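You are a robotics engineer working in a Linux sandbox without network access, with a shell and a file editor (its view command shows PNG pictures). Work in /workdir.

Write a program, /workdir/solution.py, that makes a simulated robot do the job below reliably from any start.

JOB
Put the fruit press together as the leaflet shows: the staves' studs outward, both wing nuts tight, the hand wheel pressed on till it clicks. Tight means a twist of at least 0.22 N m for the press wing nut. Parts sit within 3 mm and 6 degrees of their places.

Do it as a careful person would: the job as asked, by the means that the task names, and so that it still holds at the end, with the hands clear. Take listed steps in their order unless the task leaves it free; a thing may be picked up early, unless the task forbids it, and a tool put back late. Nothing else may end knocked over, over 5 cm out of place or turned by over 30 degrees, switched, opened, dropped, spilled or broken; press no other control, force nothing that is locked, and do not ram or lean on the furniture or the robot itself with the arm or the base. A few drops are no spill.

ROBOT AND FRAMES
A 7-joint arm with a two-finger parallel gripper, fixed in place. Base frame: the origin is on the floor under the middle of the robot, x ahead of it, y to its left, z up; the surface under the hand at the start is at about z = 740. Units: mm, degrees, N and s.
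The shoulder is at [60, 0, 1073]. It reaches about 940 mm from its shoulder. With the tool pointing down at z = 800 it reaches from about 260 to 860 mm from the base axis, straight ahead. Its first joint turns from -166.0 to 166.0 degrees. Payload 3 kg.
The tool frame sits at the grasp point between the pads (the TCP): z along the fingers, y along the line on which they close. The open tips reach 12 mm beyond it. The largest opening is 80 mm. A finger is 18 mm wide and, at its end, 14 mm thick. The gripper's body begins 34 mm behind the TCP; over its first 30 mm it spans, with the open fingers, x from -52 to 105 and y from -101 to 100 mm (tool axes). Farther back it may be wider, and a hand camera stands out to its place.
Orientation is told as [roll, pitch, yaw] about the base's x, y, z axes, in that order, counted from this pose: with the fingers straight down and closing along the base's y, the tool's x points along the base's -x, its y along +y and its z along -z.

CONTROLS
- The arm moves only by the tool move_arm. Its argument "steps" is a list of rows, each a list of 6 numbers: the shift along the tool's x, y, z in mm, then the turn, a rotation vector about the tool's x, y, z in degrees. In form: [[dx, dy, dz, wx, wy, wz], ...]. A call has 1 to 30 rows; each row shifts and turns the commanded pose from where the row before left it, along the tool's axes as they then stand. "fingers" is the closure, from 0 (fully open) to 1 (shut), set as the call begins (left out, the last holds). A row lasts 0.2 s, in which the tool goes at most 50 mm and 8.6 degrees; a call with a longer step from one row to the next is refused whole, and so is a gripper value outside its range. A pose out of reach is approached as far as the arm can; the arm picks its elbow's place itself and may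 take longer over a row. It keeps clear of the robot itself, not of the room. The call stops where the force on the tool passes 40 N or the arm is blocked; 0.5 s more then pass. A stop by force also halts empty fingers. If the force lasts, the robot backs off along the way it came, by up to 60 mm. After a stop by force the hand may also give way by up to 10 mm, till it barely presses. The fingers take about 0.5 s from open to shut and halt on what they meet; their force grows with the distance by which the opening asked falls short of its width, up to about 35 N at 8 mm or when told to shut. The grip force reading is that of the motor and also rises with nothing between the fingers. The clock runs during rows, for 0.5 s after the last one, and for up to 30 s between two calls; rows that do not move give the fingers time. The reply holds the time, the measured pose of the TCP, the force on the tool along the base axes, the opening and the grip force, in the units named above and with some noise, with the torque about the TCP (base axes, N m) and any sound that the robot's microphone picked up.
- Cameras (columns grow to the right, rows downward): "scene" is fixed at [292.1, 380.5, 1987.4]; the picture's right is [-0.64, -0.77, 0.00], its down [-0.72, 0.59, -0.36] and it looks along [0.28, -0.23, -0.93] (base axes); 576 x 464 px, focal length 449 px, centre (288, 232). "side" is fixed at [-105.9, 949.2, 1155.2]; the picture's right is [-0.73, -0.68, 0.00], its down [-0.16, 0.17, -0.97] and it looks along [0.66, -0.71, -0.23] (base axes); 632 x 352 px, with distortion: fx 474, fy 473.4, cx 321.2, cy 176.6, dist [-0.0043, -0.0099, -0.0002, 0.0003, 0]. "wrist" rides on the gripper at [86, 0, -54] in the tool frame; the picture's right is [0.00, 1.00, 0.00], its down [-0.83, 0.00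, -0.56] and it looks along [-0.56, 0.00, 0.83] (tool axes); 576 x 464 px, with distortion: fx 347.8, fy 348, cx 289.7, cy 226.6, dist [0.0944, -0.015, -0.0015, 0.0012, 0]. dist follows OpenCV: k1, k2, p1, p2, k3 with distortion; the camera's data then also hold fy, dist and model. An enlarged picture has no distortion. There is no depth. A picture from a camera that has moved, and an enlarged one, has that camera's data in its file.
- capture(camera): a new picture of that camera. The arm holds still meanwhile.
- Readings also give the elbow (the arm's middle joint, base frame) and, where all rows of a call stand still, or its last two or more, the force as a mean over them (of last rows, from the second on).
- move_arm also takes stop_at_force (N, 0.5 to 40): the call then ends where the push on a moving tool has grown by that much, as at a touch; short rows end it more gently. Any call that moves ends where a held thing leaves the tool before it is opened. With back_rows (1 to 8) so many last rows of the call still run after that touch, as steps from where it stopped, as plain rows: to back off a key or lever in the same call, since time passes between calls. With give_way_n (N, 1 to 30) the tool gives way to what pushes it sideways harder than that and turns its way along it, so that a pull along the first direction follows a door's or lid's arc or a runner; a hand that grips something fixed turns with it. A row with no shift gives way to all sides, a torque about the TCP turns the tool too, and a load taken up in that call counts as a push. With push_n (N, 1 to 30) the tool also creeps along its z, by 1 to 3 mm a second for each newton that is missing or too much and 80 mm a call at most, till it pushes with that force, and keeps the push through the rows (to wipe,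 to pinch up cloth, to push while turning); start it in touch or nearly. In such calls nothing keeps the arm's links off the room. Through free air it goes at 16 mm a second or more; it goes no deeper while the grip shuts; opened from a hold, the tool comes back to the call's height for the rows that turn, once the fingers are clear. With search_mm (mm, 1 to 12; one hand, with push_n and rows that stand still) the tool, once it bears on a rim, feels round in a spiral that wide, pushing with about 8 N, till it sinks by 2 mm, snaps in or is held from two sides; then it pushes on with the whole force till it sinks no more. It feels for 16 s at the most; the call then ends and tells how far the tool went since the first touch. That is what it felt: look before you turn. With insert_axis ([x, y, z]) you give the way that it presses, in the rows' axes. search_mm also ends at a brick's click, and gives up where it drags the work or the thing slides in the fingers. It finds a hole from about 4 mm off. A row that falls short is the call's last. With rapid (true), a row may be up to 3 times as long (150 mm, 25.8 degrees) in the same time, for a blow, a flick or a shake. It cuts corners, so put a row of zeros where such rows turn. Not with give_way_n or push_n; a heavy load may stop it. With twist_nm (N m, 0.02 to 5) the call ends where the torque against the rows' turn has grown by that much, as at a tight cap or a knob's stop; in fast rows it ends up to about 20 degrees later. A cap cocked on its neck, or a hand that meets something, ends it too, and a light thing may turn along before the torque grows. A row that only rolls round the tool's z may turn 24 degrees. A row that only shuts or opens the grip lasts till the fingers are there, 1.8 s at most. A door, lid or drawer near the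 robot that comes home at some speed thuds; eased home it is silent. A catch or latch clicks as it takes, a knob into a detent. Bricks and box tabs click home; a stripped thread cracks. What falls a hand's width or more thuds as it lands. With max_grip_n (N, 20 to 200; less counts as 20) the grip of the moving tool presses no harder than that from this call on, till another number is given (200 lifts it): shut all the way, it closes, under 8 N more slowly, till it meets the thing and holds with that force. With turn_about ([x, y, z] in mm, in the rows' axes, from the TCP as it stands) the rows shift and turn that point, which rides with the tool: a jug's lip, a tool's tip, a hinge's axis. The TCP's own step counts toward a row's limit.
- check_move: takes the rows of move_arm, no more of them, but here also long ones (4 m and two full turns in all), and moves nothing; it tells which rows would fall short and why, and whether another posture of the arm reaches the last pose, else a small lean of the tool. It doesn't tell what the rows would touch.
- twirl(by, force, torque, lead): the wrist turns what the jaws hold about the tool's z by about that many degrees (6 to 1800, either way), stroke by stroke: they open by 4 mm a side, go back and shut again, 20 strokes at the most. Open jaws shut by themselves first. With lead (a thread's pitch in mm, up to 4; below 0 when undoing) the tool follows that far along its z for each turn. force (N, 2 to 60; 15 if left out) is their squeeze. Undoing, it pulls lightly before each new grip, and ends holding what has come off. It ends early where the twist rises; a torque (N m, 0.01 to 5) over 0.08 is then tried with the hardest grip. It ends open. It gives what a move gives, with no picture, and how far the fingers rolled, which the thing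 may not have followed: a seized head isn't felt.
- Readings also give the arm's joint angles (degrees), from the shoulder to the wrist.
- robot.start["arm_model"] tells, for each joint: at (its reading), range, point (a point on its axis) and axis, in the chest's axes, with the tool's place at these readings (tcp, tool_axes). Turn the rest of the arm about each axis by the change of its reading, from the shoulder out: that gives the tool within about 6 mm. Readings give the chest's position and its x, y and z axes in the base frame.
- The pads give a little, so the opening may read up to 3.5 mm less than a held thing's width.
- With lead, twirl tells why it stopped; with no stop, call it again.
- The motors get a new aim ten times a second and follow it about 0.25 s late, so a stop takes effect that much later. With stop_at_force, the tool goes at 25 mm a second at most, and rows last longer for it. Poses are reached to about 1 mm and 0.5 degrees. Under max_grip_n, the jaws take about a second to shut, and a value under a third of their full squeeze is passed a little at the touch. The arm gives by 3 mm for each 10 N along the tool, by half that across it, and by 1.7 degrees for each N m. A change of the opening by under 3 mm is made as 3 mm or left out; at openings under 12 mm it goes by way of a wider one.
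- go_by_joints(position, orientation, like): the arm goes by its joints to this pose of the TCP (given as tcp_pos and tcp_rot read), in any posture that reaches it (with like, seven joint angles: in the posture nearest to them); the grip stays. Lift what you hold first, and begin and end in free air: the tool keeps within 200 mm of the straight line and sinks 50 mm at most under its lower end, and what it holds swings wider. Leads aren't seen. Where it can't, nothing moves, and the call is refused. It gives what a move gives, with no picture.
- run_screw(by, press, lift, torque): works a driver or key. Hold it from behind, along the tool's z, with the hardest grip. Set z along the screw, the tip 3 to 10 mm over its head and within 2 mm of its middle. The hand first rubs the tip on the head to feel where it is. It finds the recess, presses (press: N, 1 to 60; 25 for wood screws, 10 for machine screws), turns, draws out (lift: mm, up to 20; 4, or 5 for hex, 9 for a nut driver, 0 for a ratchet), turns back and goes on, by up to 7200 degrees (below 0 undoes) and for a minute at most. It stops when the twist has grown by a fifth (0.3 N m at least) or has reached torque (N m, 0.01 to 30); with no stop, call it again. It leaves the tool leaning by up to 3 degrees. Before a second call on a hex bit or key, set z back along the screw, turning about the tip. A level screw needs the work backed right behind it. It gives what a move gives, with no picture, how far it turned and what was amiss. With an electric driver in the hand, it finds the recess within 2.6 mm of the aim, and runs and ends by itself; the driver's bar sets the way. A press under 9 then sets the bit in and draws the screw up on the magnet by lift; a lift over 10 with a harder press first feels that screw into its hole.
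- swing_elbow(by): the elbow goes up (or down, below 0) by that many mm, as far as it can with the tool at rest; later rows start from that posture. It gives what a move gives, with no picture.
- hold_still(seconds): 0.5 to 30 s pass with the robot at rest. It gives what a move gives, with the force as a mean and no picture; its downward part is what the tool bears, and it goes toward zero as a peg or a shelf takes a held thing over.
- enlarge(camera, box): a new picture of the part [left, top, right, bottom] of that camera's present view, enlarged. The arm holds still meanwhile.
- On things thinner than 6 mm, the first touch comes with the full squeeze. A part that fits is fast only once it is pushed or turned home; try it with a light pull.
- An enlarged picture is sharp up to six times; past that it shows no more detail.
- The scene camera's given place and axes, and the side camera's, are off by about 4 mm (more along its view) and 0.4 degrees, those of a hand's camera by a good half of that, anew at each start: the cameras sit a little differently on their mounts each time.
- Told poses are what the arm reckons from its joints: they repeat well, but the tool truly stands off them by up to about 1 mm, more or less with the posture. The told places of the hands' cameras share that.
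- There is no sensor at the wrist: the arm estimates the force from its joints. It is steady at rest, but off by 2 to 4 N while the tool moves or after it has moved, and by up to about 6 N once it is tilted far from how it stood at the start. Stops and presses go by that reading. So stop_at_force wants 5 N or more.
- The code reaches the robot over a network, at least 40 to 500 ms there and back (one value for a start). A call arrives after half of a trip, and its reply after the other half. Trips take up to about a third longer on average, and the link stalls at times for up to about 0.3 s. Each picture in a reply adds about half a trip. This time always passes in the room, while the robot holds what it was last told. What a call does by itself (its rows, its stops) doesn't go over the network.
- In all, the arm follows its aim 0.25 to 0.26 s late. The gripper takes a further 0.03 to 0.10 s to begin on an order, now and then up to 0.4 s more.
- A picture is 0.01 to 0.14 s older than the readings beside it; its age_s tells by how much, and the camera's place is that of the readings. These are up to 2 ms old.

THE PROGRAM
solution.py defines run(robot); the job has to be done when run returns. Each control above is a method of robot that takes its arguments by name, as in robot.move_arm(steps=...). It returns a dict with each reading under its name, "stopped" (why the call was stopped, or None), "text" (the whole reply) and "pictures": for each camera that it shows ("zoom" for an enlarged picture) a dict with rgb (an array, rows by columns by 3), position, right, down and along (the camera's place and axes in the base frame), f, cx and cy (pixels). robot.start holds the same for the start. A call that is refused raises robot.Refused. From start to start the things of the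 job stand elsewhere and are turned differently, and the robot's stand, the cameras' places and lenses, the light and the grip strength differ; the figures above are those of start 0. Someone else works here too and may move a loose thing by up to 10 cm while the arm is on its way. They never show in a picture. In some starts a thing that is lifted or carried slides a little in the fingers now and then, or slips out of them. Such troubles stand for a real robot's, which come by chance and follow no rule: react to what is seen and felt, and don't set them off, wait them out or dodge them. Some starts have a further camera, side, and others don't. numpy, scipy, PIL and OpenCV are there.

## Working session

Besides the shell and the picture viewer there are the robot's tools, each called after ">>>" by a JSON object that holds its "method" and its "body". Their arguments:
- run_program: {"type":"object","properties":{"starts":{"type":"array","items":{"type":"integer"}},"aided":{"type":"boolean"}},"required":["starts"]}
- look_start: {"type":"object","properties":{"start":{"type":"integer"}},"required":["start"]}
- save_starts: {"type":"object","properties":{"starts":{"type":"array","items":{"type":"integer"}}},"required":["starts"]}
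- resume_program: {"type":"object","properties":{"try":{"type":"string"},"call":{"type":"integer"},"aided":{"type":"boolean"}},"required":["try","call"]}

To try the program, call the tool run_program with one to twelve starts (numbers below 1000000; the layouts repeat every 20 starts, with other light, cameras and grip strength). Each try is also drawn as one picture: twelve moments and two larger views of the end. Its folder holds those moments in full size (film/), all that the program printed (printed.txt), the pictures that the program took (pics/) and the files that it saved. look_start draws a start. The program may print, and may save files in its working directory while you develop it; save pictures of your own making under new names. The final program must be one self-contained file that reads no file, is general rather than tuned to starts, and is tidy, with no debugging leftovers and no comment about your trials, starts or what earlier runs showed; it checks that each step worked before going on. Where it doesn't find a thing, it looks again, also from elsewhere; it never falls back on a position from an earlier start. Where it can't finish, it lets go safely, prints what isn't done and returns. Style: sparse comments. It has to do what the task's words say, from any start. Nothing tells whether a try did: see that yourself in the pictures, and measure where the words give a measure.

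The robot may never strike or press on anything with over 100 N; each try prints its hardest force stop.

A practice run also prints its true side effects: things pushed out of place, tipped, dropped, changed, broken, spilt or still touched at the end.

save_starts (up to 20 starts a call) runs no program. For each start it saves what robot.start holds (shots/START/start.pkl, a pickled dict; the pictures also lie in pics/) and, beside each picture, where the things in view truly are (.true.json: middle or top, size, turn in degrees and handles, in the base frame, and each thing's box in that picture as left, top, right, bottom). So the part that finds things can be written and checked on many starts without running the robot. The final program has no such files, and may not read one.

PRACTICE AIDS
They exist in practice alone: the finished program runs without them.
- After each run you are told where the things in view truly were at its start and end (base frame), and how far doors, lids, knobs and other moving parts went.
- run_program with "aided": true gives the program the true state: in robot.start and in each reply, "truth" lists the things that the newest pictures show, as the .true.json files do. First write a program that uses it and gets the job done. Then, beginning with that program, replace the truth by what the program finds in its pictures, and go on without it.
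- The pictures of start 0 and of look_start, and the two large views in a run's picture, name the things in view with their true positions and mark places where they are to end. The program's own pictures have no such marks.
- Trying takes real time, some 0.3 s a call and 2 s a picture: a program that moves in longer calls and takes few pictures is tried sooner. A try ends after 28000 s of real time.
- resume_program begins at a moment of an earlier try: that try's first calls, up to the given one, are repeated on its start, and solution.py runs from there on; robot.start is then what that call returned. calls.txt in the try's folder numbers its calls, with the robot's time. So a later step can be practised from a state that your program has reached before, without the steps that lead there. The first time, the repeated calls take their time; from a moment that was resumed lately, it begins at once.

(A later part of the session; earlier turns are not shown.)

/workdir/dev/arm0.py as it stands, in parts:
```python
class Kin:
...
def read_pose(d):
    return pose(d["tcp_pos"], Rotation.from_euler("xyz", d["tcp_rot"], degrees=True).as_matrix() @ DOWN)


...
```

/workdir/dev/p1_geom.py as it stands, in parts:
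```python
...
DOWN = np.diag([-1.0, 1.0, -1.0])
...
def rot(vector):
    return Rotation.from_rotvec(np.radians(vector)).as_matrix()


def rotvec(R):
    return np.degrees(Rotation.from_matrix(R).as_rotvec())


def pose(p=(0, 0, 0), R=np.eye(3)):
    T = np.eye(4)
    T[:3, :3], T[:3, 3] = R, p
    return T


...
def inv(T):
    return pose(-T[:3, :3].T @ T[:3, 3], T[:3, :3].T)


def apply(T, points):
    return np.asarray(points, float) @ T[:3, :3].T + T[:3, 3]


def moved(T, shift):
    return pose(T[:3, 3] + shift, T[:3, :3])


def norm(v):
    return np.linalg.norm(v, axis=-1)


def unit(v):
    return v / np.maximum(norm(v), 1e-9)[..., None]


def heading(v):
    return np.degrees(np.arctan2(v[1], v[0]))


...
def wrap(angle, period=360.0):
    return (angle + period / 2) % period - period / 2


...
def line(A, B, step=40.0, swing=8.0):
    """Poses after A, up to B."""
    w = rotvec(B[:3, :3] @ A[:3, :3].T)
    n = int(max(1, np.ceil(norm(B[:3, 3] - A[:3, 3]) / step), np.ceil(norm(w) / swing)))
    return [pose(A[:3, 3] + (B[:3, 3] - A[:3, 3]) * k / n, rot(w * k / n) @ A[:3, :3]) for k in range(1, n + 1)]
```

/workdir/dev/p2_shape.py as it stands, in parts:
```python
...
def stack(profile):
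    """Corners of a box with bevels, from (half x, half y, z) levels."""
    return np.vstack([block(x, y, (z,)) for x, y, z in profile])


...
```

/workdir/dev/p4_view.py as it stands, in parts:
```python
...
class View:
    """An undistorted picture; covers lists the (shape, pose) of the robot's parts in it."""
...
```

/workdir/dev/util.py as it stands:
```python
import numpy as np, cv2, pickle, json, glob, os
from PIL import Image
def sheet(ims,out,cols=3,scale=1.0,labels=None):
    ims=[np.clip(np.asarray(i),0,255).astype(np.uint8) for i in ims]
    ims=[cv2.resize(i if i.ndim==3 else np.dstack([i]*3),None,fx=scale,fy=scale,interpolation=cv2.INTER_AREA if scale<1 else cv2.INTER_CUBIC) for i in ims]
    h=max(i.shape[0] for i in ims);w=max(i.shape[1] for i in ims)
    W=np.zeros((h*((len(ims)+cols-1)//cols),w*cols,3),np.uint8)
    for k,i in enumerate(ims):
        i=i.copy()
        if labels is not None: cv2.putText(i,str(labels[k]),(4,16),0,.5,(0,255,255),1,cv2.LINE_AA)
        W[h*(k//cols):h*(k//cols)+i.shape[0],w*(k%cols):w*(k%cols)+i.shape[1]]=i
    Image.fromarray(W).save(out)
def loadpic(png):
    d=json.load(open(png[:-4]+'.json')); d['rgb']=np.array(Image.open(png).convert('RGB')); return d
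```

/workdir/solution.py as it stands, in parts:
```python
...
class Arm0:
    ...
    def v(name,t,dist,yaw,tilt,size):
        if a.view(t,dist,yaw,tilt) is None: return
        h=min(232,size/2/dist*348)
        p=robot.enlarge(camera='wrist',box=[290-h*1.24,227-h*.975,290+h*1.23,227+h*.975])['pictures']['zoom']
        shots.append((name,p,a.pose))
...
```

View /workdir/start0/pics/000_scene.png

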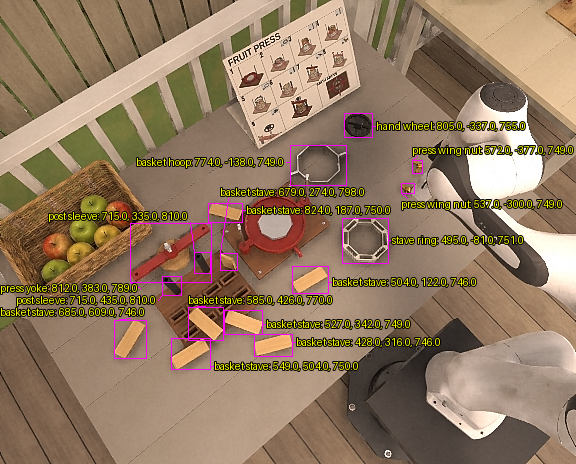

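```bash
cd /workdir; cat dev/meas1.py dev/meas2.py dev/meas3.py dev/meas4.py | head -150; ls runs/006_start0 runs/006_start0/pics | head -80; ls pics /tmp/*.png
```

```text
import sys; sys.path.insert(0,'/workdir/dev')
from measure import *
from types import SimpleNamespace as NS
ims=[]
def base(P):
    p=NS(**P); O=(0,0)
    so=[block(p.bx,p.by,(0,p.bz)), lathe([(p.tr,p.tz0),(p.tr,p.tf)],48), lathe([(p.o1,p.tf+.01),(p.o1,p.oz1),(p.o2,p.oz2)],8)]+wall([(p.ti,p.tf-1),(p.tr,p.tf-1),(p.tr,p.tz),(p.ti,p.tz)],48)
    ma=[]
    for s in (-1,1):
        so+=[lathe([(p.fr,p.bz-1),(p.fr,p.fz)],24,(0,s*p.py)),lathe([(p.pr,p.fz-1),(p.pr,p.pz1),(p.pr2,p.pz2)],20,(0,s*p.py))]
        ma+=[(5,p.bz+1,(t*p.sx,s*p.sy),1) for t in (-1,1)]
    return so,ma
P=dict(bx=95,by=135,bz=11,tr=88,ti=83,tz0=32,tf=39,tz=49,o1=52.5,o2=49.5,oz1=45,oz2=48.5,fr=14,fz=50,py=112,pr=4,pr2=3,pz1=207,pz2=208,sx=80,sy=120)
V=[V0(i) for i in (0,1,2,3,4,5,6,7,8)]
P,T,sh=measure(base,P,list(P),flat(689,100.5,740,0),V,posesig=(9,9,.1,.1,.1,9),sched=(2,1.5,1,.7,.5,.4))
F[0]=measure.fix
ims+=[draw(V[i],[(sh,T)])[20:250,100:388] for i in (8,)]
def ring(P):
    p=NS(**P)
    so=wall([(p.a0,0),(p.a1,0),(p.a1,p.ha),(p.a0,p.ha)])+wall([(p.b0,0),(p.b1,0),(p.b1,p.hb),(p.b0,p.hb)])
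    R=rot(Z*22.5); w=[]
    for a in (p.a1-.3,p.b0+.3):
        for hw,z in ((p.w,0),(p.w,p.h1),(p.wt,p.h)):
            q=R@[a,-hw,z]; w+=[q,q*[1,-1,1]]
    return so+around(np.array(w),8),[]
P=dict(a0=48.8,a1=52.5,b0=63,b1=66,h=22,ha=21,hb=21,h1=19,w=18.5,wt=19.5)
V=[V5(i) for i in range(4)]
P,T,sh=measure(ring,P,list(P),flat(396,-82,740,81),V,posesig=(9,9,.1,.1,.1,9),sched=(1.5,1,.7,.5,.4,.3),step=2)
F[5]=measure.fix
pickle.dump(F,open('/tmp/F.pkl','wb'))
ims+=[V[2].rgb[10:240,60:348],draw(V[2],[(sh,T)])[10:240,60:348],V[1].rgb[20:250,200:488]]
sheet(ims,'/tmp/m1.png',2,2.5)
import sys; sys.path.insert(0,'/workdir/dev')
from measure import *
from types import SimpleNamespace as NS
F[0]=pickle.load(open('/tmp/F.pkl','rb'))[0]
ims=[]
def ring(P):
    p=NS(**P)
    so=wall([(p.a0,0),(p.a1,0),(p.a1,p.h1),(p.a1t,p.h),(p.a0,p.h)])+wall([(p.b0,0),(p.b1,0),(p.b1,p.h),(p.b0t,p.h),(p.b0,p.h1)])
    R=rot(Z*22.5); w=[]
    for hw,z in ((p.w,0),(p.w,p.h1),(p.wt,p.h+.01)):
        for a in (p.a1,p.b0):
            q=R@[a,-hw,z]; w+=[q,q*[1,-1,1]]
        w+=[(p.b0/np.cos(np.pi/8),0,z)]
    return so+around(np.array(w),8),[]
P=dict(a0=48.9,a1=52.8,a1t=52,b0=62.2,b0t=63,b1=65.6,h=22,h1=19,w=18.5,wt=19.5)
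V=[V5(i) for i in range(4)]
P,T,sh=measure(ring,P,['a0','a1t','b0t','wt'],flat(396,-82,740,81),V,posesig=(9,9,.1,.1,.1,9),sched=(2,1.5,1,.7,.5,.4),step=2)
f=measure.fix
P,T,sh=measure(ring,P,[k for k in P if k not in('b1','h')],T,V,posesig=(9,9,.1,.1,.1,9),sched=(.4,.3,.3,.25),step=2,fixsig=(.5,.05))
F[5]=f@measure.fix; print(F[5][:3,3],rotvec(F[5][:3,:3]))
pickle.dump(F,open('/tmp/F.pkl','wb'))
ims+=[draw(V[i],[(sh,T)],k=2)[20:481,120:696] for i in (0,2)]
kw=dict(fixsig=(.3,.03),viewsig=(.5,.04))
def nut(P):
    p=NS(**P)
    w=np.array([(x,s*p.t,z) for x,z in ((p.x0,p.z0),(p.x1,p.z1),(p.x1,p.z2),(p.x3,p.z3),(p.x0,p.z4)) for s in (-1,1)])
    return [lathe([(p.r,0),(p.r,p.h)],32)]+around(w,2),[(p.b,p.h,(0,0),1),(p.b,0,(0,0),-1)]
P=dict(r=9,h=12,b=4.4,t=2.5,x0=7,z0=2,x1=22,z1=11,z2=21.5,x3=17,z3=25,z4=11.5)
Tn=flat(535,-301,749,-73-90)@turn(Y*90)@turn(Z*90)@pose((0,0,-12.5))
print(Tn.round(2))
V=[V5(i) for i in (4,5,6,7)]
P,T,sh=measure(nut,P,[k for k in P if k!='x0'],Tn,V,sched=(3,2,1.5,1,.7,.5,.3,.2),step=1,**kw)
ims+=[draw(V[i],[(sh,T)]) for i in (0,2)]
def hoop(P):
    p=NS(**P)
    return wall([(p.a0,0),(p.a1,0),(p.a1,p.h),(p.a0,p.h)])+around(block((69,p.e),p.t,(p.e0,p.e1)),2),[]
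P=dict(a0=62.2,a1=66,h=18,e=96,t=3,e0=.1,e1=17.9)
V=[V5(i) for i in (8,9)]
P,T,sh=measure(hoop,P,list(P),flat(778,-134,740,0),V,posesig=(9,9,.3,.1,.1,9),sched=(2,1.5,1,.7,.5,.4),**kw)
ims+=[draw(V[1],[(sh,T)])]
def stave(P):
    p=NS(**P)
    return [stack([(p.w0,p.t0,0),(p.w,p.t,p.c0),(p.w,p.t,p.l-p.c1),(p.w1,p.t1,p.l)]),block(p.sw,(p.t-.5,p.s),(p.s0,p.s1))],[]
P=dict(w=18,t=4.5,w0=16.5,t0=3.5,c0=1.7,l=100,c1=4,w1=15,t1=2.5,sw=5,s=9,s0=70,s1=78)
V=[V5(i) for i in (10,11,12)]
Ts=flat(555,194,744.5,-7)@turn(X*-90)@turn(Z*180)@pose((0,0,-50))
P,T,sh=measure(stave,P,list(P),Ts,V,sched=(3,2,1.5,1,.7,.5,.4,.3),step=1,**kw)
ims+=[draw(V[i],[(sh,T)]) for i in (0,2)]
V=[V0(i) for i in (14,15,16)]
P,T,sh=measure(stave,P,list(P),flat(679,274,748,30-90)@pose((0,-2,0)),V,sched=(4,3,2,1.5,1,.7,.5,.4,.3),step=1,**kw)
ims+=[draw(V[i],[(sh,T)]) for i in (0,1)]
sheet(ims,'/tmp/m1.png',3)
import sys; sys.path.insert(0,'/workdir/dev')
from measure import *
from types import SimpleNamespace as NS
F.update(pickle.load(open('/tmp/F.pkl','rb')))
ims=[]
kw=dict(fixsig=(.3,.03),viewsig=(.5,.04))
def stave(P):
    p=NS(**P)
    return [stack([(p.w0,p.t0,0),(p.w,p.t,p.c0),(p.w,p.t,p.l-p.c1),(p.w1,p.t1,p.l)]),block(p.sw,(p.t-.5,p.s),(p.s0,p.s1))],[]
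P=dict(w=18,t=4.5,w0=16.5,t0=3.2,c0=1.7,l=100,c1=4,w1=15.2,t1=1.8,sw=5,s=9,s0=70,s1=78)
V=[V0(i) for i in (14,15,16)]
P,T,sh=measure(stave,P,[k for k in P if k not in ('w0','t0','c0')],flat(679,274,748,30)@pose((0,-2,0)),V,sched=(4,3,2,1.5,1,.7,.5,.4,.3),step=1,**kw)
ims+=[draw(V[i],[(sh,T)]) for i in (2,)]
def yoke(P):
    p=NS(**P);O=(0,0)
    return [lathe([(p.pr,0),(p.pr,p.pz1),(p.pr2,p.pz2)],48),block(p.l,p.w,(p.z0,p.z1)),lathe([(p.hr,p.h0),(p.hr,p.h1)],32),lathe([(p.sr,10),(p.sr,p.c0+.5)],16),lathe([(p.cr,p.c0),(p.cr,p.c1)],24),stack([(p.q,p.q,p.c1-.5),(p.q,p.q,p.q1),(p.qt,p.qt,p.top)])],[(p.r,p.z1,(s*p.hy,0),1) for s in(-1,1)]
P=dict(pr=47,pz1=12,pr2=45,pz2=14,l=126,w=12,z0=30,z1=42,hr=15,h0=27,h1=50,sr=6,cr=9,c0=76,c1=80,q=5,q1=97,qt=3.5,top=99,r=5,hy=112)
V=[V0(i) for i in (9,10,11,12,15)]
sl=Shape([lathe([(11,0),(11,125)])]); oth=[(sl,flat(715,y,748,0)) for y in (335,435)]
P,T,sh=measure(yoke,P,list(P),flat(812,383,740,89),V,posesig=(9,9,.3,.1,.1,9),sched=(3,3,2,1.5,1,.7,.5,.4),others=oth,**kw)
ims+=[draw(V[i],[(sh,T)]) for i in (0,1,3)]
def wheel(P):
    p=NS(**P)
    return wall([(p.r0,p.z0),(p.r1,p.z0),(p.r1,p.z1),(p.r0,p.z1)],32)+[block(p.q,p.q,(0,p.h))]+around(block((9,40),p.w,(p.s0,p.s1)),4),[]
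P=dict(r0=37,r1=45,z0=0,z1=9,q=11,h=30,w=3,s0=1,s1=8)
V=[View(loadpic('runs/005_start5/pics/%03d_zoom.png'%i),F[5]) for i in (21,24)]
P,T,sh=measure(wheel,P,[k for k in P if k not in('z0','s0')],flat(754,-412,740,168),V,posesig=(9,9,.3,.1,.1,9),sched=(3,2,1.5,1,.7,.5,.4),step=1.5,**kw)
ims+=[draw(V[i],[(sh,T)]) for i in (0,1)]
v=V0(17); ims+=[v.rgb,V0(18).rgb]
ims+=[loadpic('runs/005_start9/pics/040_zoom.png')['rgb']]
sheet(ims,'/tmp/m1.png',3)
import sys; sys.path.insert(0,'/workdir/dev')
from measure import *
from types import SimpleNamespace as NS
F.update(pickle.load(open('/tmp/F.pkl','rb')))
v=V0(17); print(v.on_level(np.array([[411,405],[516,183],[75,292]]),748).round(1)); 
for z in (763,): print(v.on_level(np.array([[147,58],[236,90],[223,129],[142,95],[118,160],[204,190],[193,224],[111,195],[385,254],[462,281],[446,314],[377,288]]),z).round(1))
def rack(P):
    p=NS(**P); so=[block((p.x0,p.x1),p.w,(0,p.h))]
    for x in (p.r0,p.r1):
        for k in (-1.5,-.5,.5,1.5):
            y=k*p.d
            so+=[block((x-p.a,x-p.ai),(y-p.b,y+p.b),(p.h-1,p.t)),block((x+p.ai,x+p.a),(y-p.b,y+p.b),(p.h-1,p.t)),block((x-p.a,x+p.a),(y-p.b,y-p.bi),(p.h-1,p.t)),block((x-p.a,x+p.a),(y+p.bi,y+p.b),(p.h-1,p.t))]
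    for s in (-1,1): so+=[lathe([(p.sr,p.h),(p.sr,133)],24,(0,s*50))]
    return so,[]
P=dict(x0=-160,x1=28,w=112,h=8,r0=-121,r1=-61,d=54,a=10,ai=6,b=24,bi=19.5,t=23,sr=11)
V=[V0(17),V0(18),V0(16),View(loadpic('runs/004_start0/pics/037_wrist.png'),F[0])]
P,T,sh=measure(rack,P,list(P),flat(714,384.5,740,0),V,posesig=(9,9,.3,.1,.1,9),sched=(5,4,3,2,1.5,1,.7,.5),fixsig=(.3,.03),viewsig=(.5,.04))
ims=[draw(V[i],[(sh,T)]) for i in (0,1,3)]
ims+=[loadpic('runs/005_start9/pics/%03d_zoom.png'%i)['rgb'].astype(float)**.6*9 for i in (31,38,40)]
sheet(ims,'/tmp/m1.png',3)
runs/006_start0:
calls.txt
film
film.png
meas.pkl
pics
printed.txt
solution.py

runs/006_start0/pics:
000_scene.json
000_scene.png
000_side.json
000_side.png
000_wrist.json
000_wrist.png
003_zoom.json
003_zoom.png
006_zoom.json
006_zoom.png
008_zoom.json
008_zoom.png
011_zoom.json
011_zoom.png
013_zoom.json
013_zoom.png
016_zoom.json
016_zoom.png
018_zoom.json
018_zoom.png
020_zoom.json
020_zoom.png
024_zoom.json
024_zoom.png
028_zoom.json
028_zoom.png
030_zoom.json
030_zoom.png
033_zoom.json
033_zoom.png
036_zoom.json
036_zoom.png
038_zoom.json
038_zoom.png
041_zoom.json
041_zoom.png
043_zoom.json
043_zoom.png
046_zoom.json
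046_zoom.png
048_zoom.json
048_zoom.png
051_zoom.json
051_zoom.png
/tmp/a.png
/tmp/b.png
/tmp/c.png
/tmp/l.png
/tmp/m1.png
/tmp/m2.png

pics:
```

```bash
cd /workdir; python3 -c "
import sys; sys.path.insert(0,'dev')
from util import *
s0,l0=pickle.load(open('runs/006_start0/meas.pkl','rb'))
sheet([s0[i][1]['rgb'] for i in (0,2,4,7,9,11,14,17,18)],'/tmp/a.png',3,1.0)
s5,l5=pickle.load(open('runs/006_start5/meas.pkl','rb'))
sheet([s5[i][1]['rgb'] for i in (0,2,4,6,8,9,10,12)],'/tmp/b.png',3,1.0)
sheet([np.array(Image.open(f'shots/{i}/pics/000_scene.png'))[:,:,:3] for i in (2,5,8,9,10,11,13,16,19)],'/tmp/c.png',3,1.0,labels=(2,5,8,9,10,11,13,16,19))
"
```

```text
(no output)
```

View /tmp/a.png

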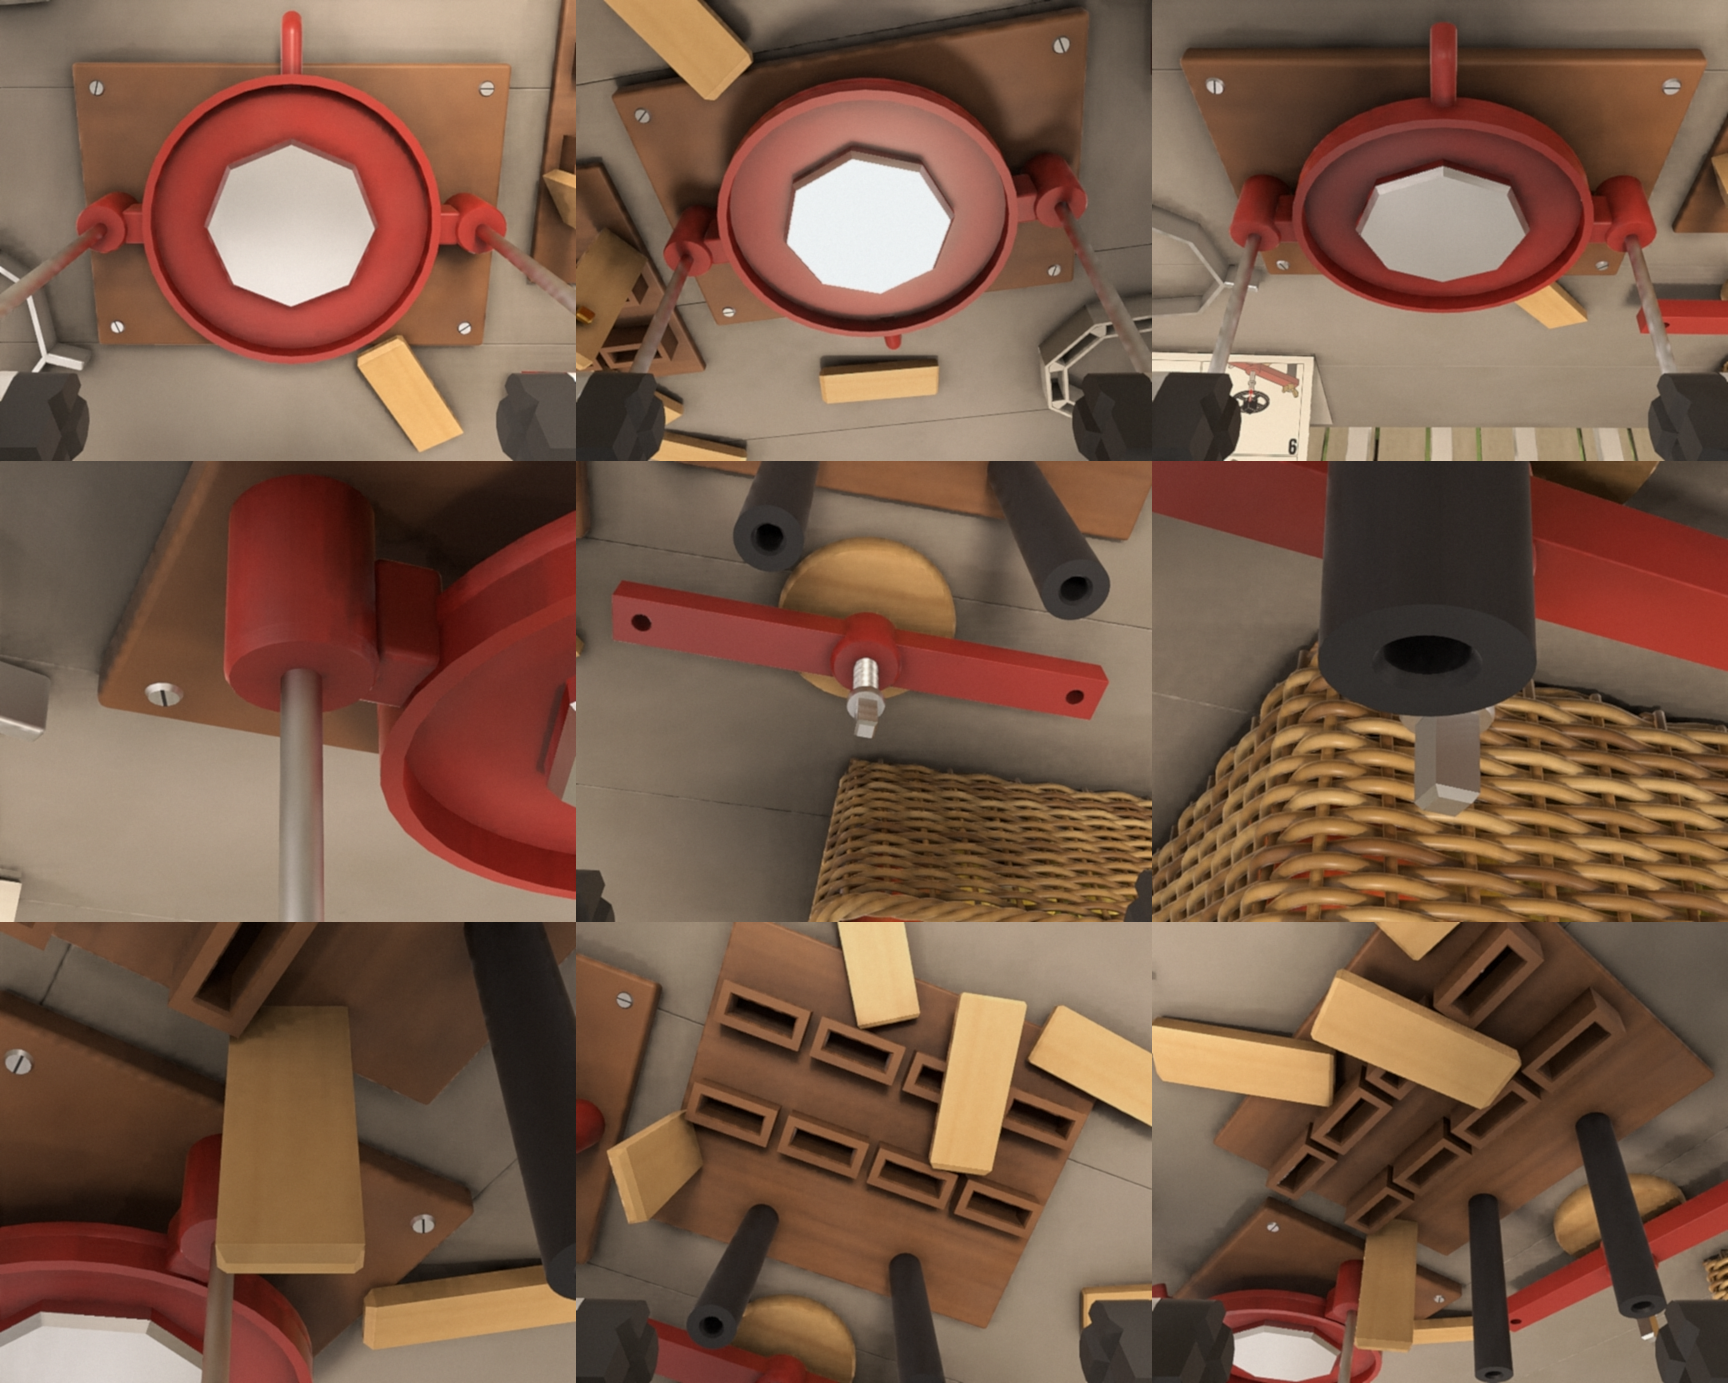

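View /tmp/b.png

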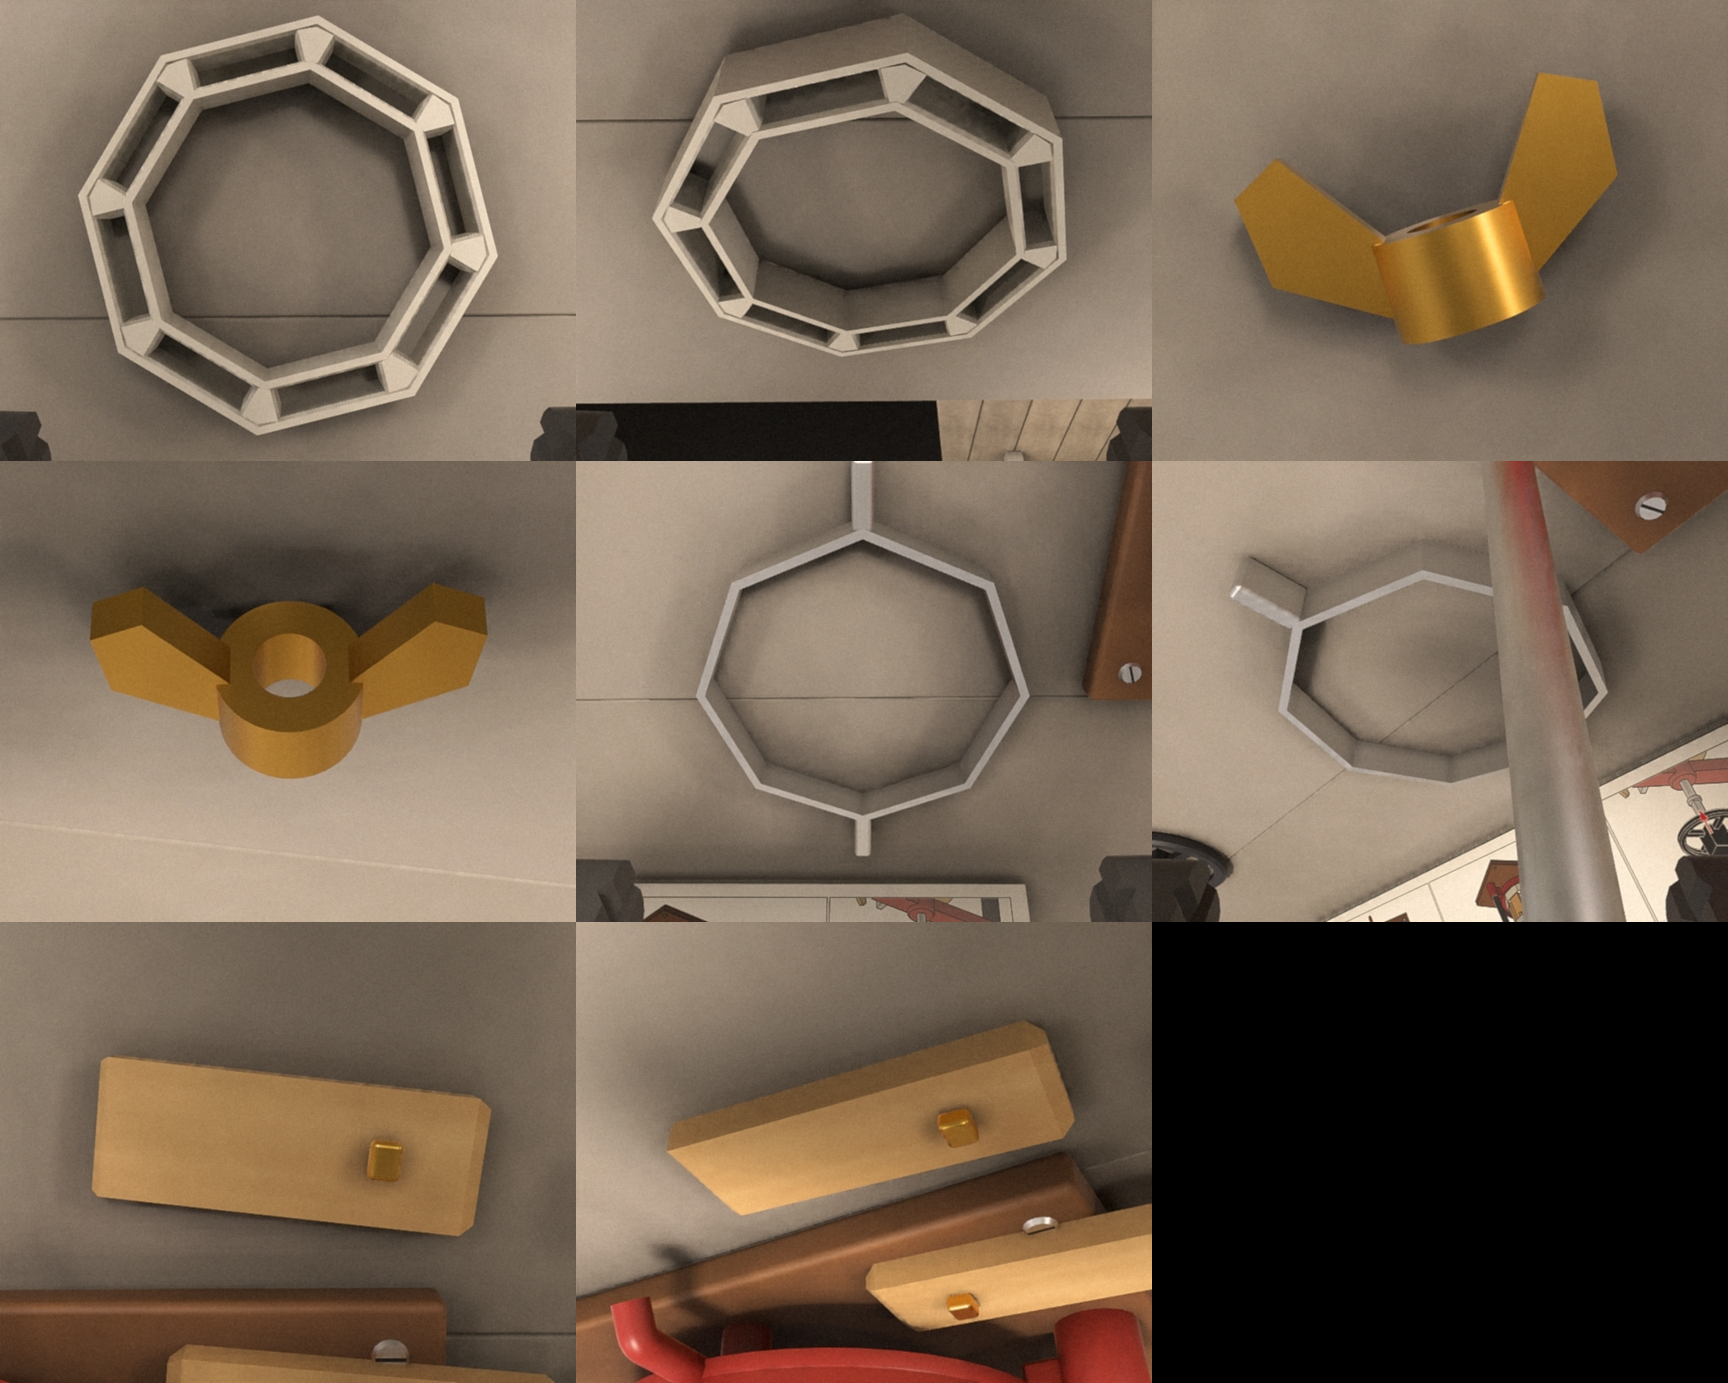

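View /tmp/c.png

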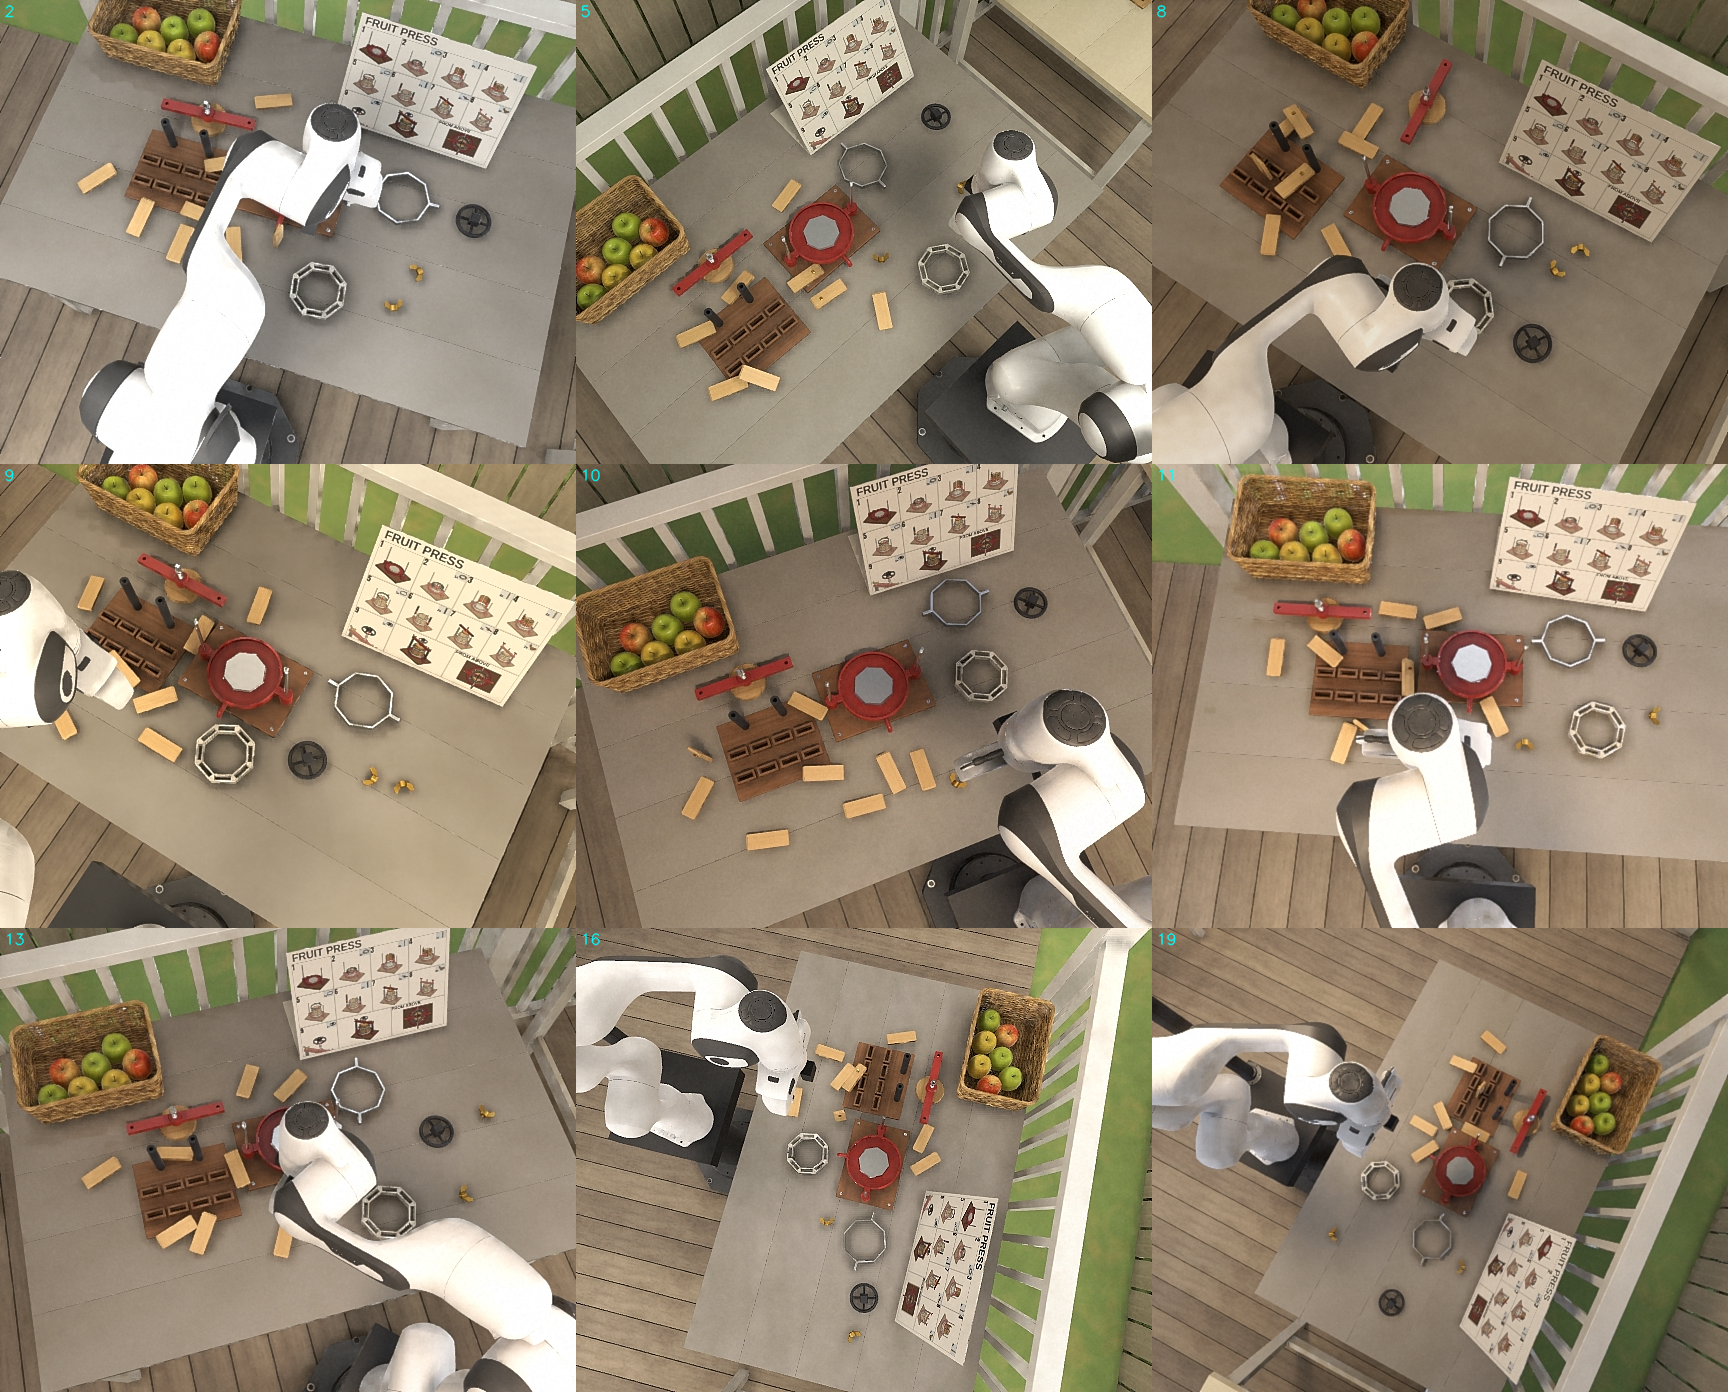

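```bash
cd /workdir; python3 -c "
import sys; sys.path.insert(0,'dev')
from measure import *
exec(open('dev/arm0.py').read())
np.set_printoptions(precision=1,suppress=True,linewidth=150)
for s in range(20):
    d=pickle.load(open(f'shots/{s}/start.pkl','rb'))
    w=d['pictures']['wrist']; v=View(w); M=inv(read_pose(d))@v.told
    tr=json.load(open(f'shots/{s}/pics/000_scene.true.json'))['things']
    print(s,np.array(d['tcp_pos']),np.array(d['tcp_rot']),np.array(d['chest position']),M[:3,3],M[:3,2].round(2)*100,round(w['f']),w['rgb'].shape,min(t['foot_top_z'][0] for t in tr if 'ring' in t['name']),'side' in d['pictures'])
d=pickle.load(open('shots/0/start.pkl','rb')); k=Kin(d); print(k.at,k.low,k.high); print(k.points); print(k.axes*100); print(k.tool)
print({k:v for k,v in s0[0][1].items() if k!='rgb'}); print({k:v for k,v in s0[7][1].items() if k!='rgb'})
"; cat runs/006_start0/calls.txt | head -5
```

```text
0 [ 425.  -162.3 1135.6] [0.  0.1 0. ] [   0.1   -0.  1073.1] [ 86.1  -0.5 -55.9] [-56.   0.  83.] 348 (464, 576, 3) 740.0 True
1 [ 401.8  336.8 1144.2] [ 0.1 -0.1  0.1] [   0.    -0.1 1072.7] [ 85.9   0.  -56.2] [-56.   0.  83.] 348 (464, 576, 3) 740.0 True
2 [ 542.3 -102.6 1170.3] [0. 0. 0.] [   0.    -0.1 1073.1] [ 85.2   0.5 -56. ] [-56.   0.  83.] 348 (464, 576, 3) 740.0 True
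3 [ 349.1  337.2 1111.7] [0. 0. 0.] [   0.1    0.2 1073.1] [ 85.3   0.6 -55.9] [-56.   0.  83.] 348 (464, 576, 3) 740.0 True
4 [ 378.6 -116.5 1140.3] [0. 0. 0.] [   0.     0.2 1072.9] [ 85.5   0.  -55.5] [-56.   0.  83.] 348 (464, 576, 3) 740.0 True
5 [ 386.5 -129.8 1113.3] [0. 0. 0.] [   0.     0.  1073.1] [ 86.2  -0.1 -56.4] [-56.   0.  83.] 348 (464, 576, 3) 740.0 True
6 [ 418.7 -300.5 1162.6] [0. 0. 0.] [  -0.    -0.1 1073. ] [ 85.5  -0.2 -56.2] [-56.   0.  83.] 348 (464, 576, 3) 740.0 True
7 [ 440.7 -253.8 1133.4] [0. 0. 0.] [  -0.    -0.  1072.9] [ 85.   -0.3 -56.5] [-56.  -0.  83.] 348 (464, 576, 3) 740.0 True
8 [ 437.9 -205.5 1080.2] [0. 0. 0.] [  -0.1    0.  1073.1] [ 85.3   0.4 -56.1] [-56.  -0.  83.] 348 (464, 576, 3) 740.0 True
9 [ 435.3  269.1 1151.2] [0. 0. 0.] [  -0.1   -0.  1073. ] [ 85.7  -0.5 -55.7] [-56.   0.  83.] 348 (464, 576, 3) 740.0 True
10 [ 403.    78.6 1165.4] [ 0.   0.1 -0.1] [  -0.1    0.1 1073. ] [ 85.    0.3 -56.5] [-56.  -0.  83.] 348 (464, 576, 3) 740.0 True
11 [ 417.   133.6 1152.7] [0. 0. 0.] [   0.1   -0.1 1072.9] [ 86.4  -0.3 -56.1] [-56.  -0.  83.] 348 (464, 576, 3) 740.0 True
12 [ 552.     6.2 1151.6] [0. 0. 0.] [   0.1    0.2 1073.2] [ 85.9  -0.8 -56.1] [-56.   0.  83.] 348 (464, 576, 3) 740.0 True
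13 [ 436.  -245.6 1091.3] [0. 0. 0.] [   0.    -0.  1073.1] [ 86.   -0.2 -55.9] [-56.  -0.  83.] 348 (464, 576, 3) 740.0 True
14 [ 398.9   97.6 1138.2] [ 0.1 -0.1  0. ] [  -0.     0.  1072.9] [ 86.   -0.1 -56. ] [-56.  -0.  83.] 348 (464, 576, 3) 740.0 True
15 [ 401.1  167.5 1083.7] [0. 0. 0.] [  -0.1    0.1 1073. ] [ 85.7   0.3 -56.2] [-56.  -0.  83.] 348 (464, 576, 3) 740.0 True
16 [ 477.2   87.3 1178.6] [0. 0. 0.] [   0.     0.2 1072.9] [ 85.2   0.5 -56.2] [-56.  -0.  83.] 348 (464, 576, 3) 740.0 True
17 [ 435.5  185.4 1100.7] [0.  0.1 0. ] [   0.1   -0.  1073. ] [ 85.2  -0.2 -56.2] [-56.   0.  83.] 348 (464, 576, 3) 740.0 True
18 [ 501.1   54.2 1102.4] [0. 0. 0.] [   0.1    0.1 1072.9] [ 85.4  -0.1 -56.1] [-56.   0.  83.] 348 (464, 576, 3) 740.0 True
19 [ 458.1  180.9 1169.7] [0. 0. 0.] [   0.     0.1 1073.2] [ 85.9   0.3 -56. ] [-56.  -0.  83.] 348 (464, 576, 3) 740.0 True
[-22.2 -28.5  -1.5 137.6  -0.8  71.  -23.3] [-164.  -99. -164.    6. -164.  -33. -209.] [164.  99. 164. 174. 164. 179. 119.]
[[  60.1    0.  1073.1]
 [  60.1    0.  1073.1]
 [ -79.4   57.  1350.8]
 [ -13.2   27.6 1390.2]
 [ 344.5 -127.6 1342.6]
 [ 344.5 -127.6 1342.6]
 [ 425.2 -162.4 1235.5]]
[[   0.     0.   100. ]
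 [  37.8   92.6    0. ]
 [ -44.2   18.    87.9]
 [  39.9   91.7    1.3]
 [  86.8  -37.4  -32.7]
 [  39.5   91.9   -0.1]
 [  -0.1   -0.  -100. ]]
[[  -1.    -0.    -0.   425.1]
 [  -0.     1.    -0.  -162.4]
 [   0.    -0.    -1.  1135.5]
 [   0.     0.     0.     1. ]]
{'position': array([ 604.1,   99.6, 1100.8]), 'right': array([-0.,  1., -0.]), 'down': array([1. , 0. , 0.3]), 'along': array([ 0.3, -0. , -1. ]), 'f': 543.8, 'cx': 289.0, 'cy': 229.3, 'age_s': 0.03}
{'position': array([486. , -86.8, 917.9]), 'right': array([-0.3,  0.9, -0. ]), 'down': array([0.5, 0.2, 0.9]), 'along': array([ 0.8,  0.3, -0.5]), 'f': 1301.0, 'cx': 288.2, 'cy': 228.5, 'age_s': 0.022}
1 1.8 s move_arm
2 3.6 s move_arm
3 3.9 s enlarge
4 7.6 s move_arm
5 7.8 s enlarge
```

```bash
cd /workdir; cat > dev/p3_arm.py <<'EOF'
# ---------------------------------------------------------------- the arm

class Trouble(Exception):
    pass


class Kinematics:
    def __init__(self, start):
        model = start["arm_model"]
        chest = pose(start["chest position"], np.array(start["chest axes"]).T)
        self.at = np.array(model["at"], float)
        self.low, self.high = np.array(model["range"], float).T
        self.points = apply(chest, model["point"])
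        self.axes = unit(np.array(model["axis"]) @ chest[:3, :3].T)
        self.tool = chest @ pose(model["tcp"], np.array(model["tool_axes"]).T)
        self.cross = np.array([np.cross(np.eye(3), a) for a in self.axes])
        self.shoulder = self.points[0]

    def forward(self, q):
        """Tool poses, joint places and joint axes for rows of joint angles."""
        n = len(q)
        R, t = np.tile(np.eye(3), (n, 1, 1)), np.zeros((n, 3))
        points, axes = np.empty((n, 7, 3)), np.empty((n, 7, 3))
        a = np.radians(q - self.at)[:, :, None, None]
        steps = np.eye(3) + np.sin(a) * self.cross + (1 - np.cos(a)) * (self.cross @ self.cross)
        for i in range(7):
            points[:, i], axes[:, i] = R @ self.points[i] + t, R @ self.axes[i]
            R = R @ steps[:, i]
            t = points[:, i] - R @ self.points[i]
        T = np.tile(np.eye(4), (n, 1, 1))
        T[:, :3, :3], T[:, :3, 3] = R, t
        return T @ self.tool, points, axes

    def solve(self, q, goals, rounds, ease=1.0, spin=0.0):
        ease = np.reshape(ease, (-1, 1))
        for _ in range(rounds):
            T, points, axes = self.forward(q)
            turns = Rotation.from_matrix(goals[:, :3, :3] @ T[:, :3, :3].transpose(0, 2, 1)).as_rotvec()
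            miss = np.hstack([(goals[:, :3, 3] - T[:, :3, 3]) / 300, turns])
            if norm(miss).max() < 1e-3:
                break
            J = ease * np.concatenate([np.cross(axes, T[:, None, :3, 3] - points) / 300, axes], axis=2)
            dq = np.degrees(ease * J @ np.linalg.solve(J.transpose(0, 2, 1) @ J + 1e-3 * np.eye(6), miss[..., None]))[..., 0]
            q = q + dq / np.maximum(1, np.abs(dq).max(axis=1) / 25)[:, None]
            q = np.clip(q, self.low - spin, self.high + spin)
        return q, norm(miss) < 3e-3

    def posture(self, goals):
        """Elbow-up joint angles for tool poses, and whether they reach them with room to spare."""
        goals = np.asarray(goals)
        azimuth = heading((goals[:, :3, 3] - 200 * goals[:, :3, 2] - self.shoulder).T)
        q = np.tile([0, 15, 0, 100, 0, 60, 0.0], (len(goals), 1))
        q[:, 0], q[:, 6] = azimuth, azimuth - heading(goals[:, :3, 1].T) + 90
        q, ok = self.solve(q, goals, 16, ease=(1, 1, 0.15, 1, 1, 1, 1), spin=np.eye(7)[6] * 720)
        middle = (self.low[6] + self.high[6]) / 2
        q[:, 6] = middle + wrap(q[:, 6] - middle)
        return q, ok & (self.room(q) > 5) & (q[:, 3] > 32)

    def room(self, q):
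        return np.minimum(q - self.low, self.high - q).min(-1)

    def track(self, q, path):
        """The postures in which the arm follows a path, or None where it can't."""
        postures = []
        for T in path:
            (q,), (ok,) = self.solve(q[None], T[None], 8)
            if not ok:
                return None
            postures.append(q)
        return np.array(postures)

    def balls(self, q):
        """Centres of balls of LINK_RADIUS that cover the forearm and the wrist."""
        _, points, axes = self.forward(q)
        elbow, wrist, side = points[:, 3], points[:, 4], axes[:, 5]
        return np.stack([wrist + (elbow - wrist) * s + side * d for s, d in (
            (0, -5), (0, 35), (0, 72), (0.2, 65), (0.4, 45), (0.55, 0), (0.7, 0), (0.85, 0))], axis=1)


def tool_pose(reading):
    return pose(reading["tcp_pos"], Rotation.from_euler("xyz", reading["tcp_rot"], degrees=True).as_matrix() @ DOWN)


class Arm:
    """Moves the tool by poses in the base frame; aim is the pose last commanded."""

    def __init__(self, robot):
        self.robot = robot
        self.kin = Kinematics(robot.start)
        self.note(robot.start)
        self.aim = self.pose

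    def note(self, reply):
        self.reply = reply
        self.pose = tool_pose(reply)
        self.q = np.array(reply["joint angles"], float)
        self.opening = reply["opening"]
        self.force = np.array(reply["force"], float)
        return reply

    def follow(self, path, opening=None, **options):
        """Runs through the poses and tells whether the last one was reached."""
        if opening is not None:
            options["fingers"] = float(np.clip(1 - opening / 80, 0, 1))
        for first in range(0, len(path), 30):
            rows, last = [], self.aim
            for T in path[first:first + 30]:
                step, last = inv(last) @ T, T
                rows.append([float(v) for v in (*step[:3, 3], *rotvec(step[:3, :3]))])
            reply = self.note(self.robot.move_arm(steps=rows, **options))
            short = reply["stopped"] or "out of reach" in reply["text"]
            self.aim = self.pose if short or "push_n" in options else last
            if short:
                return False
        return True

    def jump(self, T, q):
        angles = Rotation.from_matrix(T[:3, :3] @ DOWN).as_euler("xyz", degrees=True)
        try:
            reply = self.note(self.robot.go_by_joints(position=T[:3, 3].tolist(), orientation=angles.tolist(), like=q.tolist()))
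        except self.robot.Refused:
            return False
        self.aim = self.pose if reply["stopped"] else T
        return not reply["stopped"]

    def shift(self, by, step=40.0, **options):
        return self.follow(line(self.aim, moved(self.aim, by), step), **options)

    def grip(self, opening, **options):
        self.follow([self.aim] * 3, opening, **options)
        return self.opening


EOF
cat > dev/t_touch.py <<'EOF'
import time
def run(robot):
    a=Arm(robot); out=open('log.txt','w')
    def P(*x): print(*x,file=out,flush=True)
    np.set_printoptions(precision=1,suppress=True,linewidth=150)
    def J(T):
        q,ok=a.kin.posture([T]); t=a.reply['clock']; q0=a.q.copy(); w=time.time()
        r=a.jump(T,q[0]); P('jump',r,ok,'dt %.1f real %.1f'%(a.reply['clock']-t,time.time()-w),'dq',np.abs(q[0]-q0).max().round(),'qerr',a.q-q[0],'perr',a.pose[:3,3]-T[:3,3],rotvec(a.pose[:3,:3]@T[:3,:3].T))
    def tp(p,yaw,tilt=(0,0,0)): return pose(p,rot(tilt)@rot(Z*yaw)@DOWN)
    for T in (tp((500,0,1100),0),tp((510,10,1100),10),tp((500,0,1100),180),tp((500,300,1100),-60),tp((600,-300,1100),90,(30,0,0)),tp((700,0,1100),0,(0,-45,0)),tp((450,0,1100),170,(0,30,0))): J(T)
    P(a.reply['text'])
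    post=np.array([689,-11.5,948.3])
    for yaw,side,dirn,cases in ((0,-1,X,[(0,45),(0,64),(0,100),(0,125),(-30,64),(-60,64),(-90,64),(30,64),(60,64),(90,64),(60,100),(-60,100)]),(180,1,X,[(0,45),(0,64),(0,100),(25,64),(-25,64),(45,64),(-45,64),(25,100),(45,100)])):
        J(tp((540,-11.5,1100),yaw))
        for y,dep in cases:
            back=70 if side<0 else 125
            R=rot(Z*yaw)@DOWN
            S=pose(post-R@np.array([side*back,y,-dep]),R)
            a.follow(line(a.aim,S),opening=80 if abs(y)<20 else 0)
            r=a.shift(dirn*(back-15),stop_at_force=6)
            P(side,y,dep,'post in tool',apply(inv(a.pose),post),r,a.force)
            a.follow(line(a.aim,S))
        a.shift(Z*200)
    P(a.reply['text'])
EOF
cat dev/p1_geom.py dev/p3_arm.py dev/t_touch.py > solution.py
```

```text
(no output)
```

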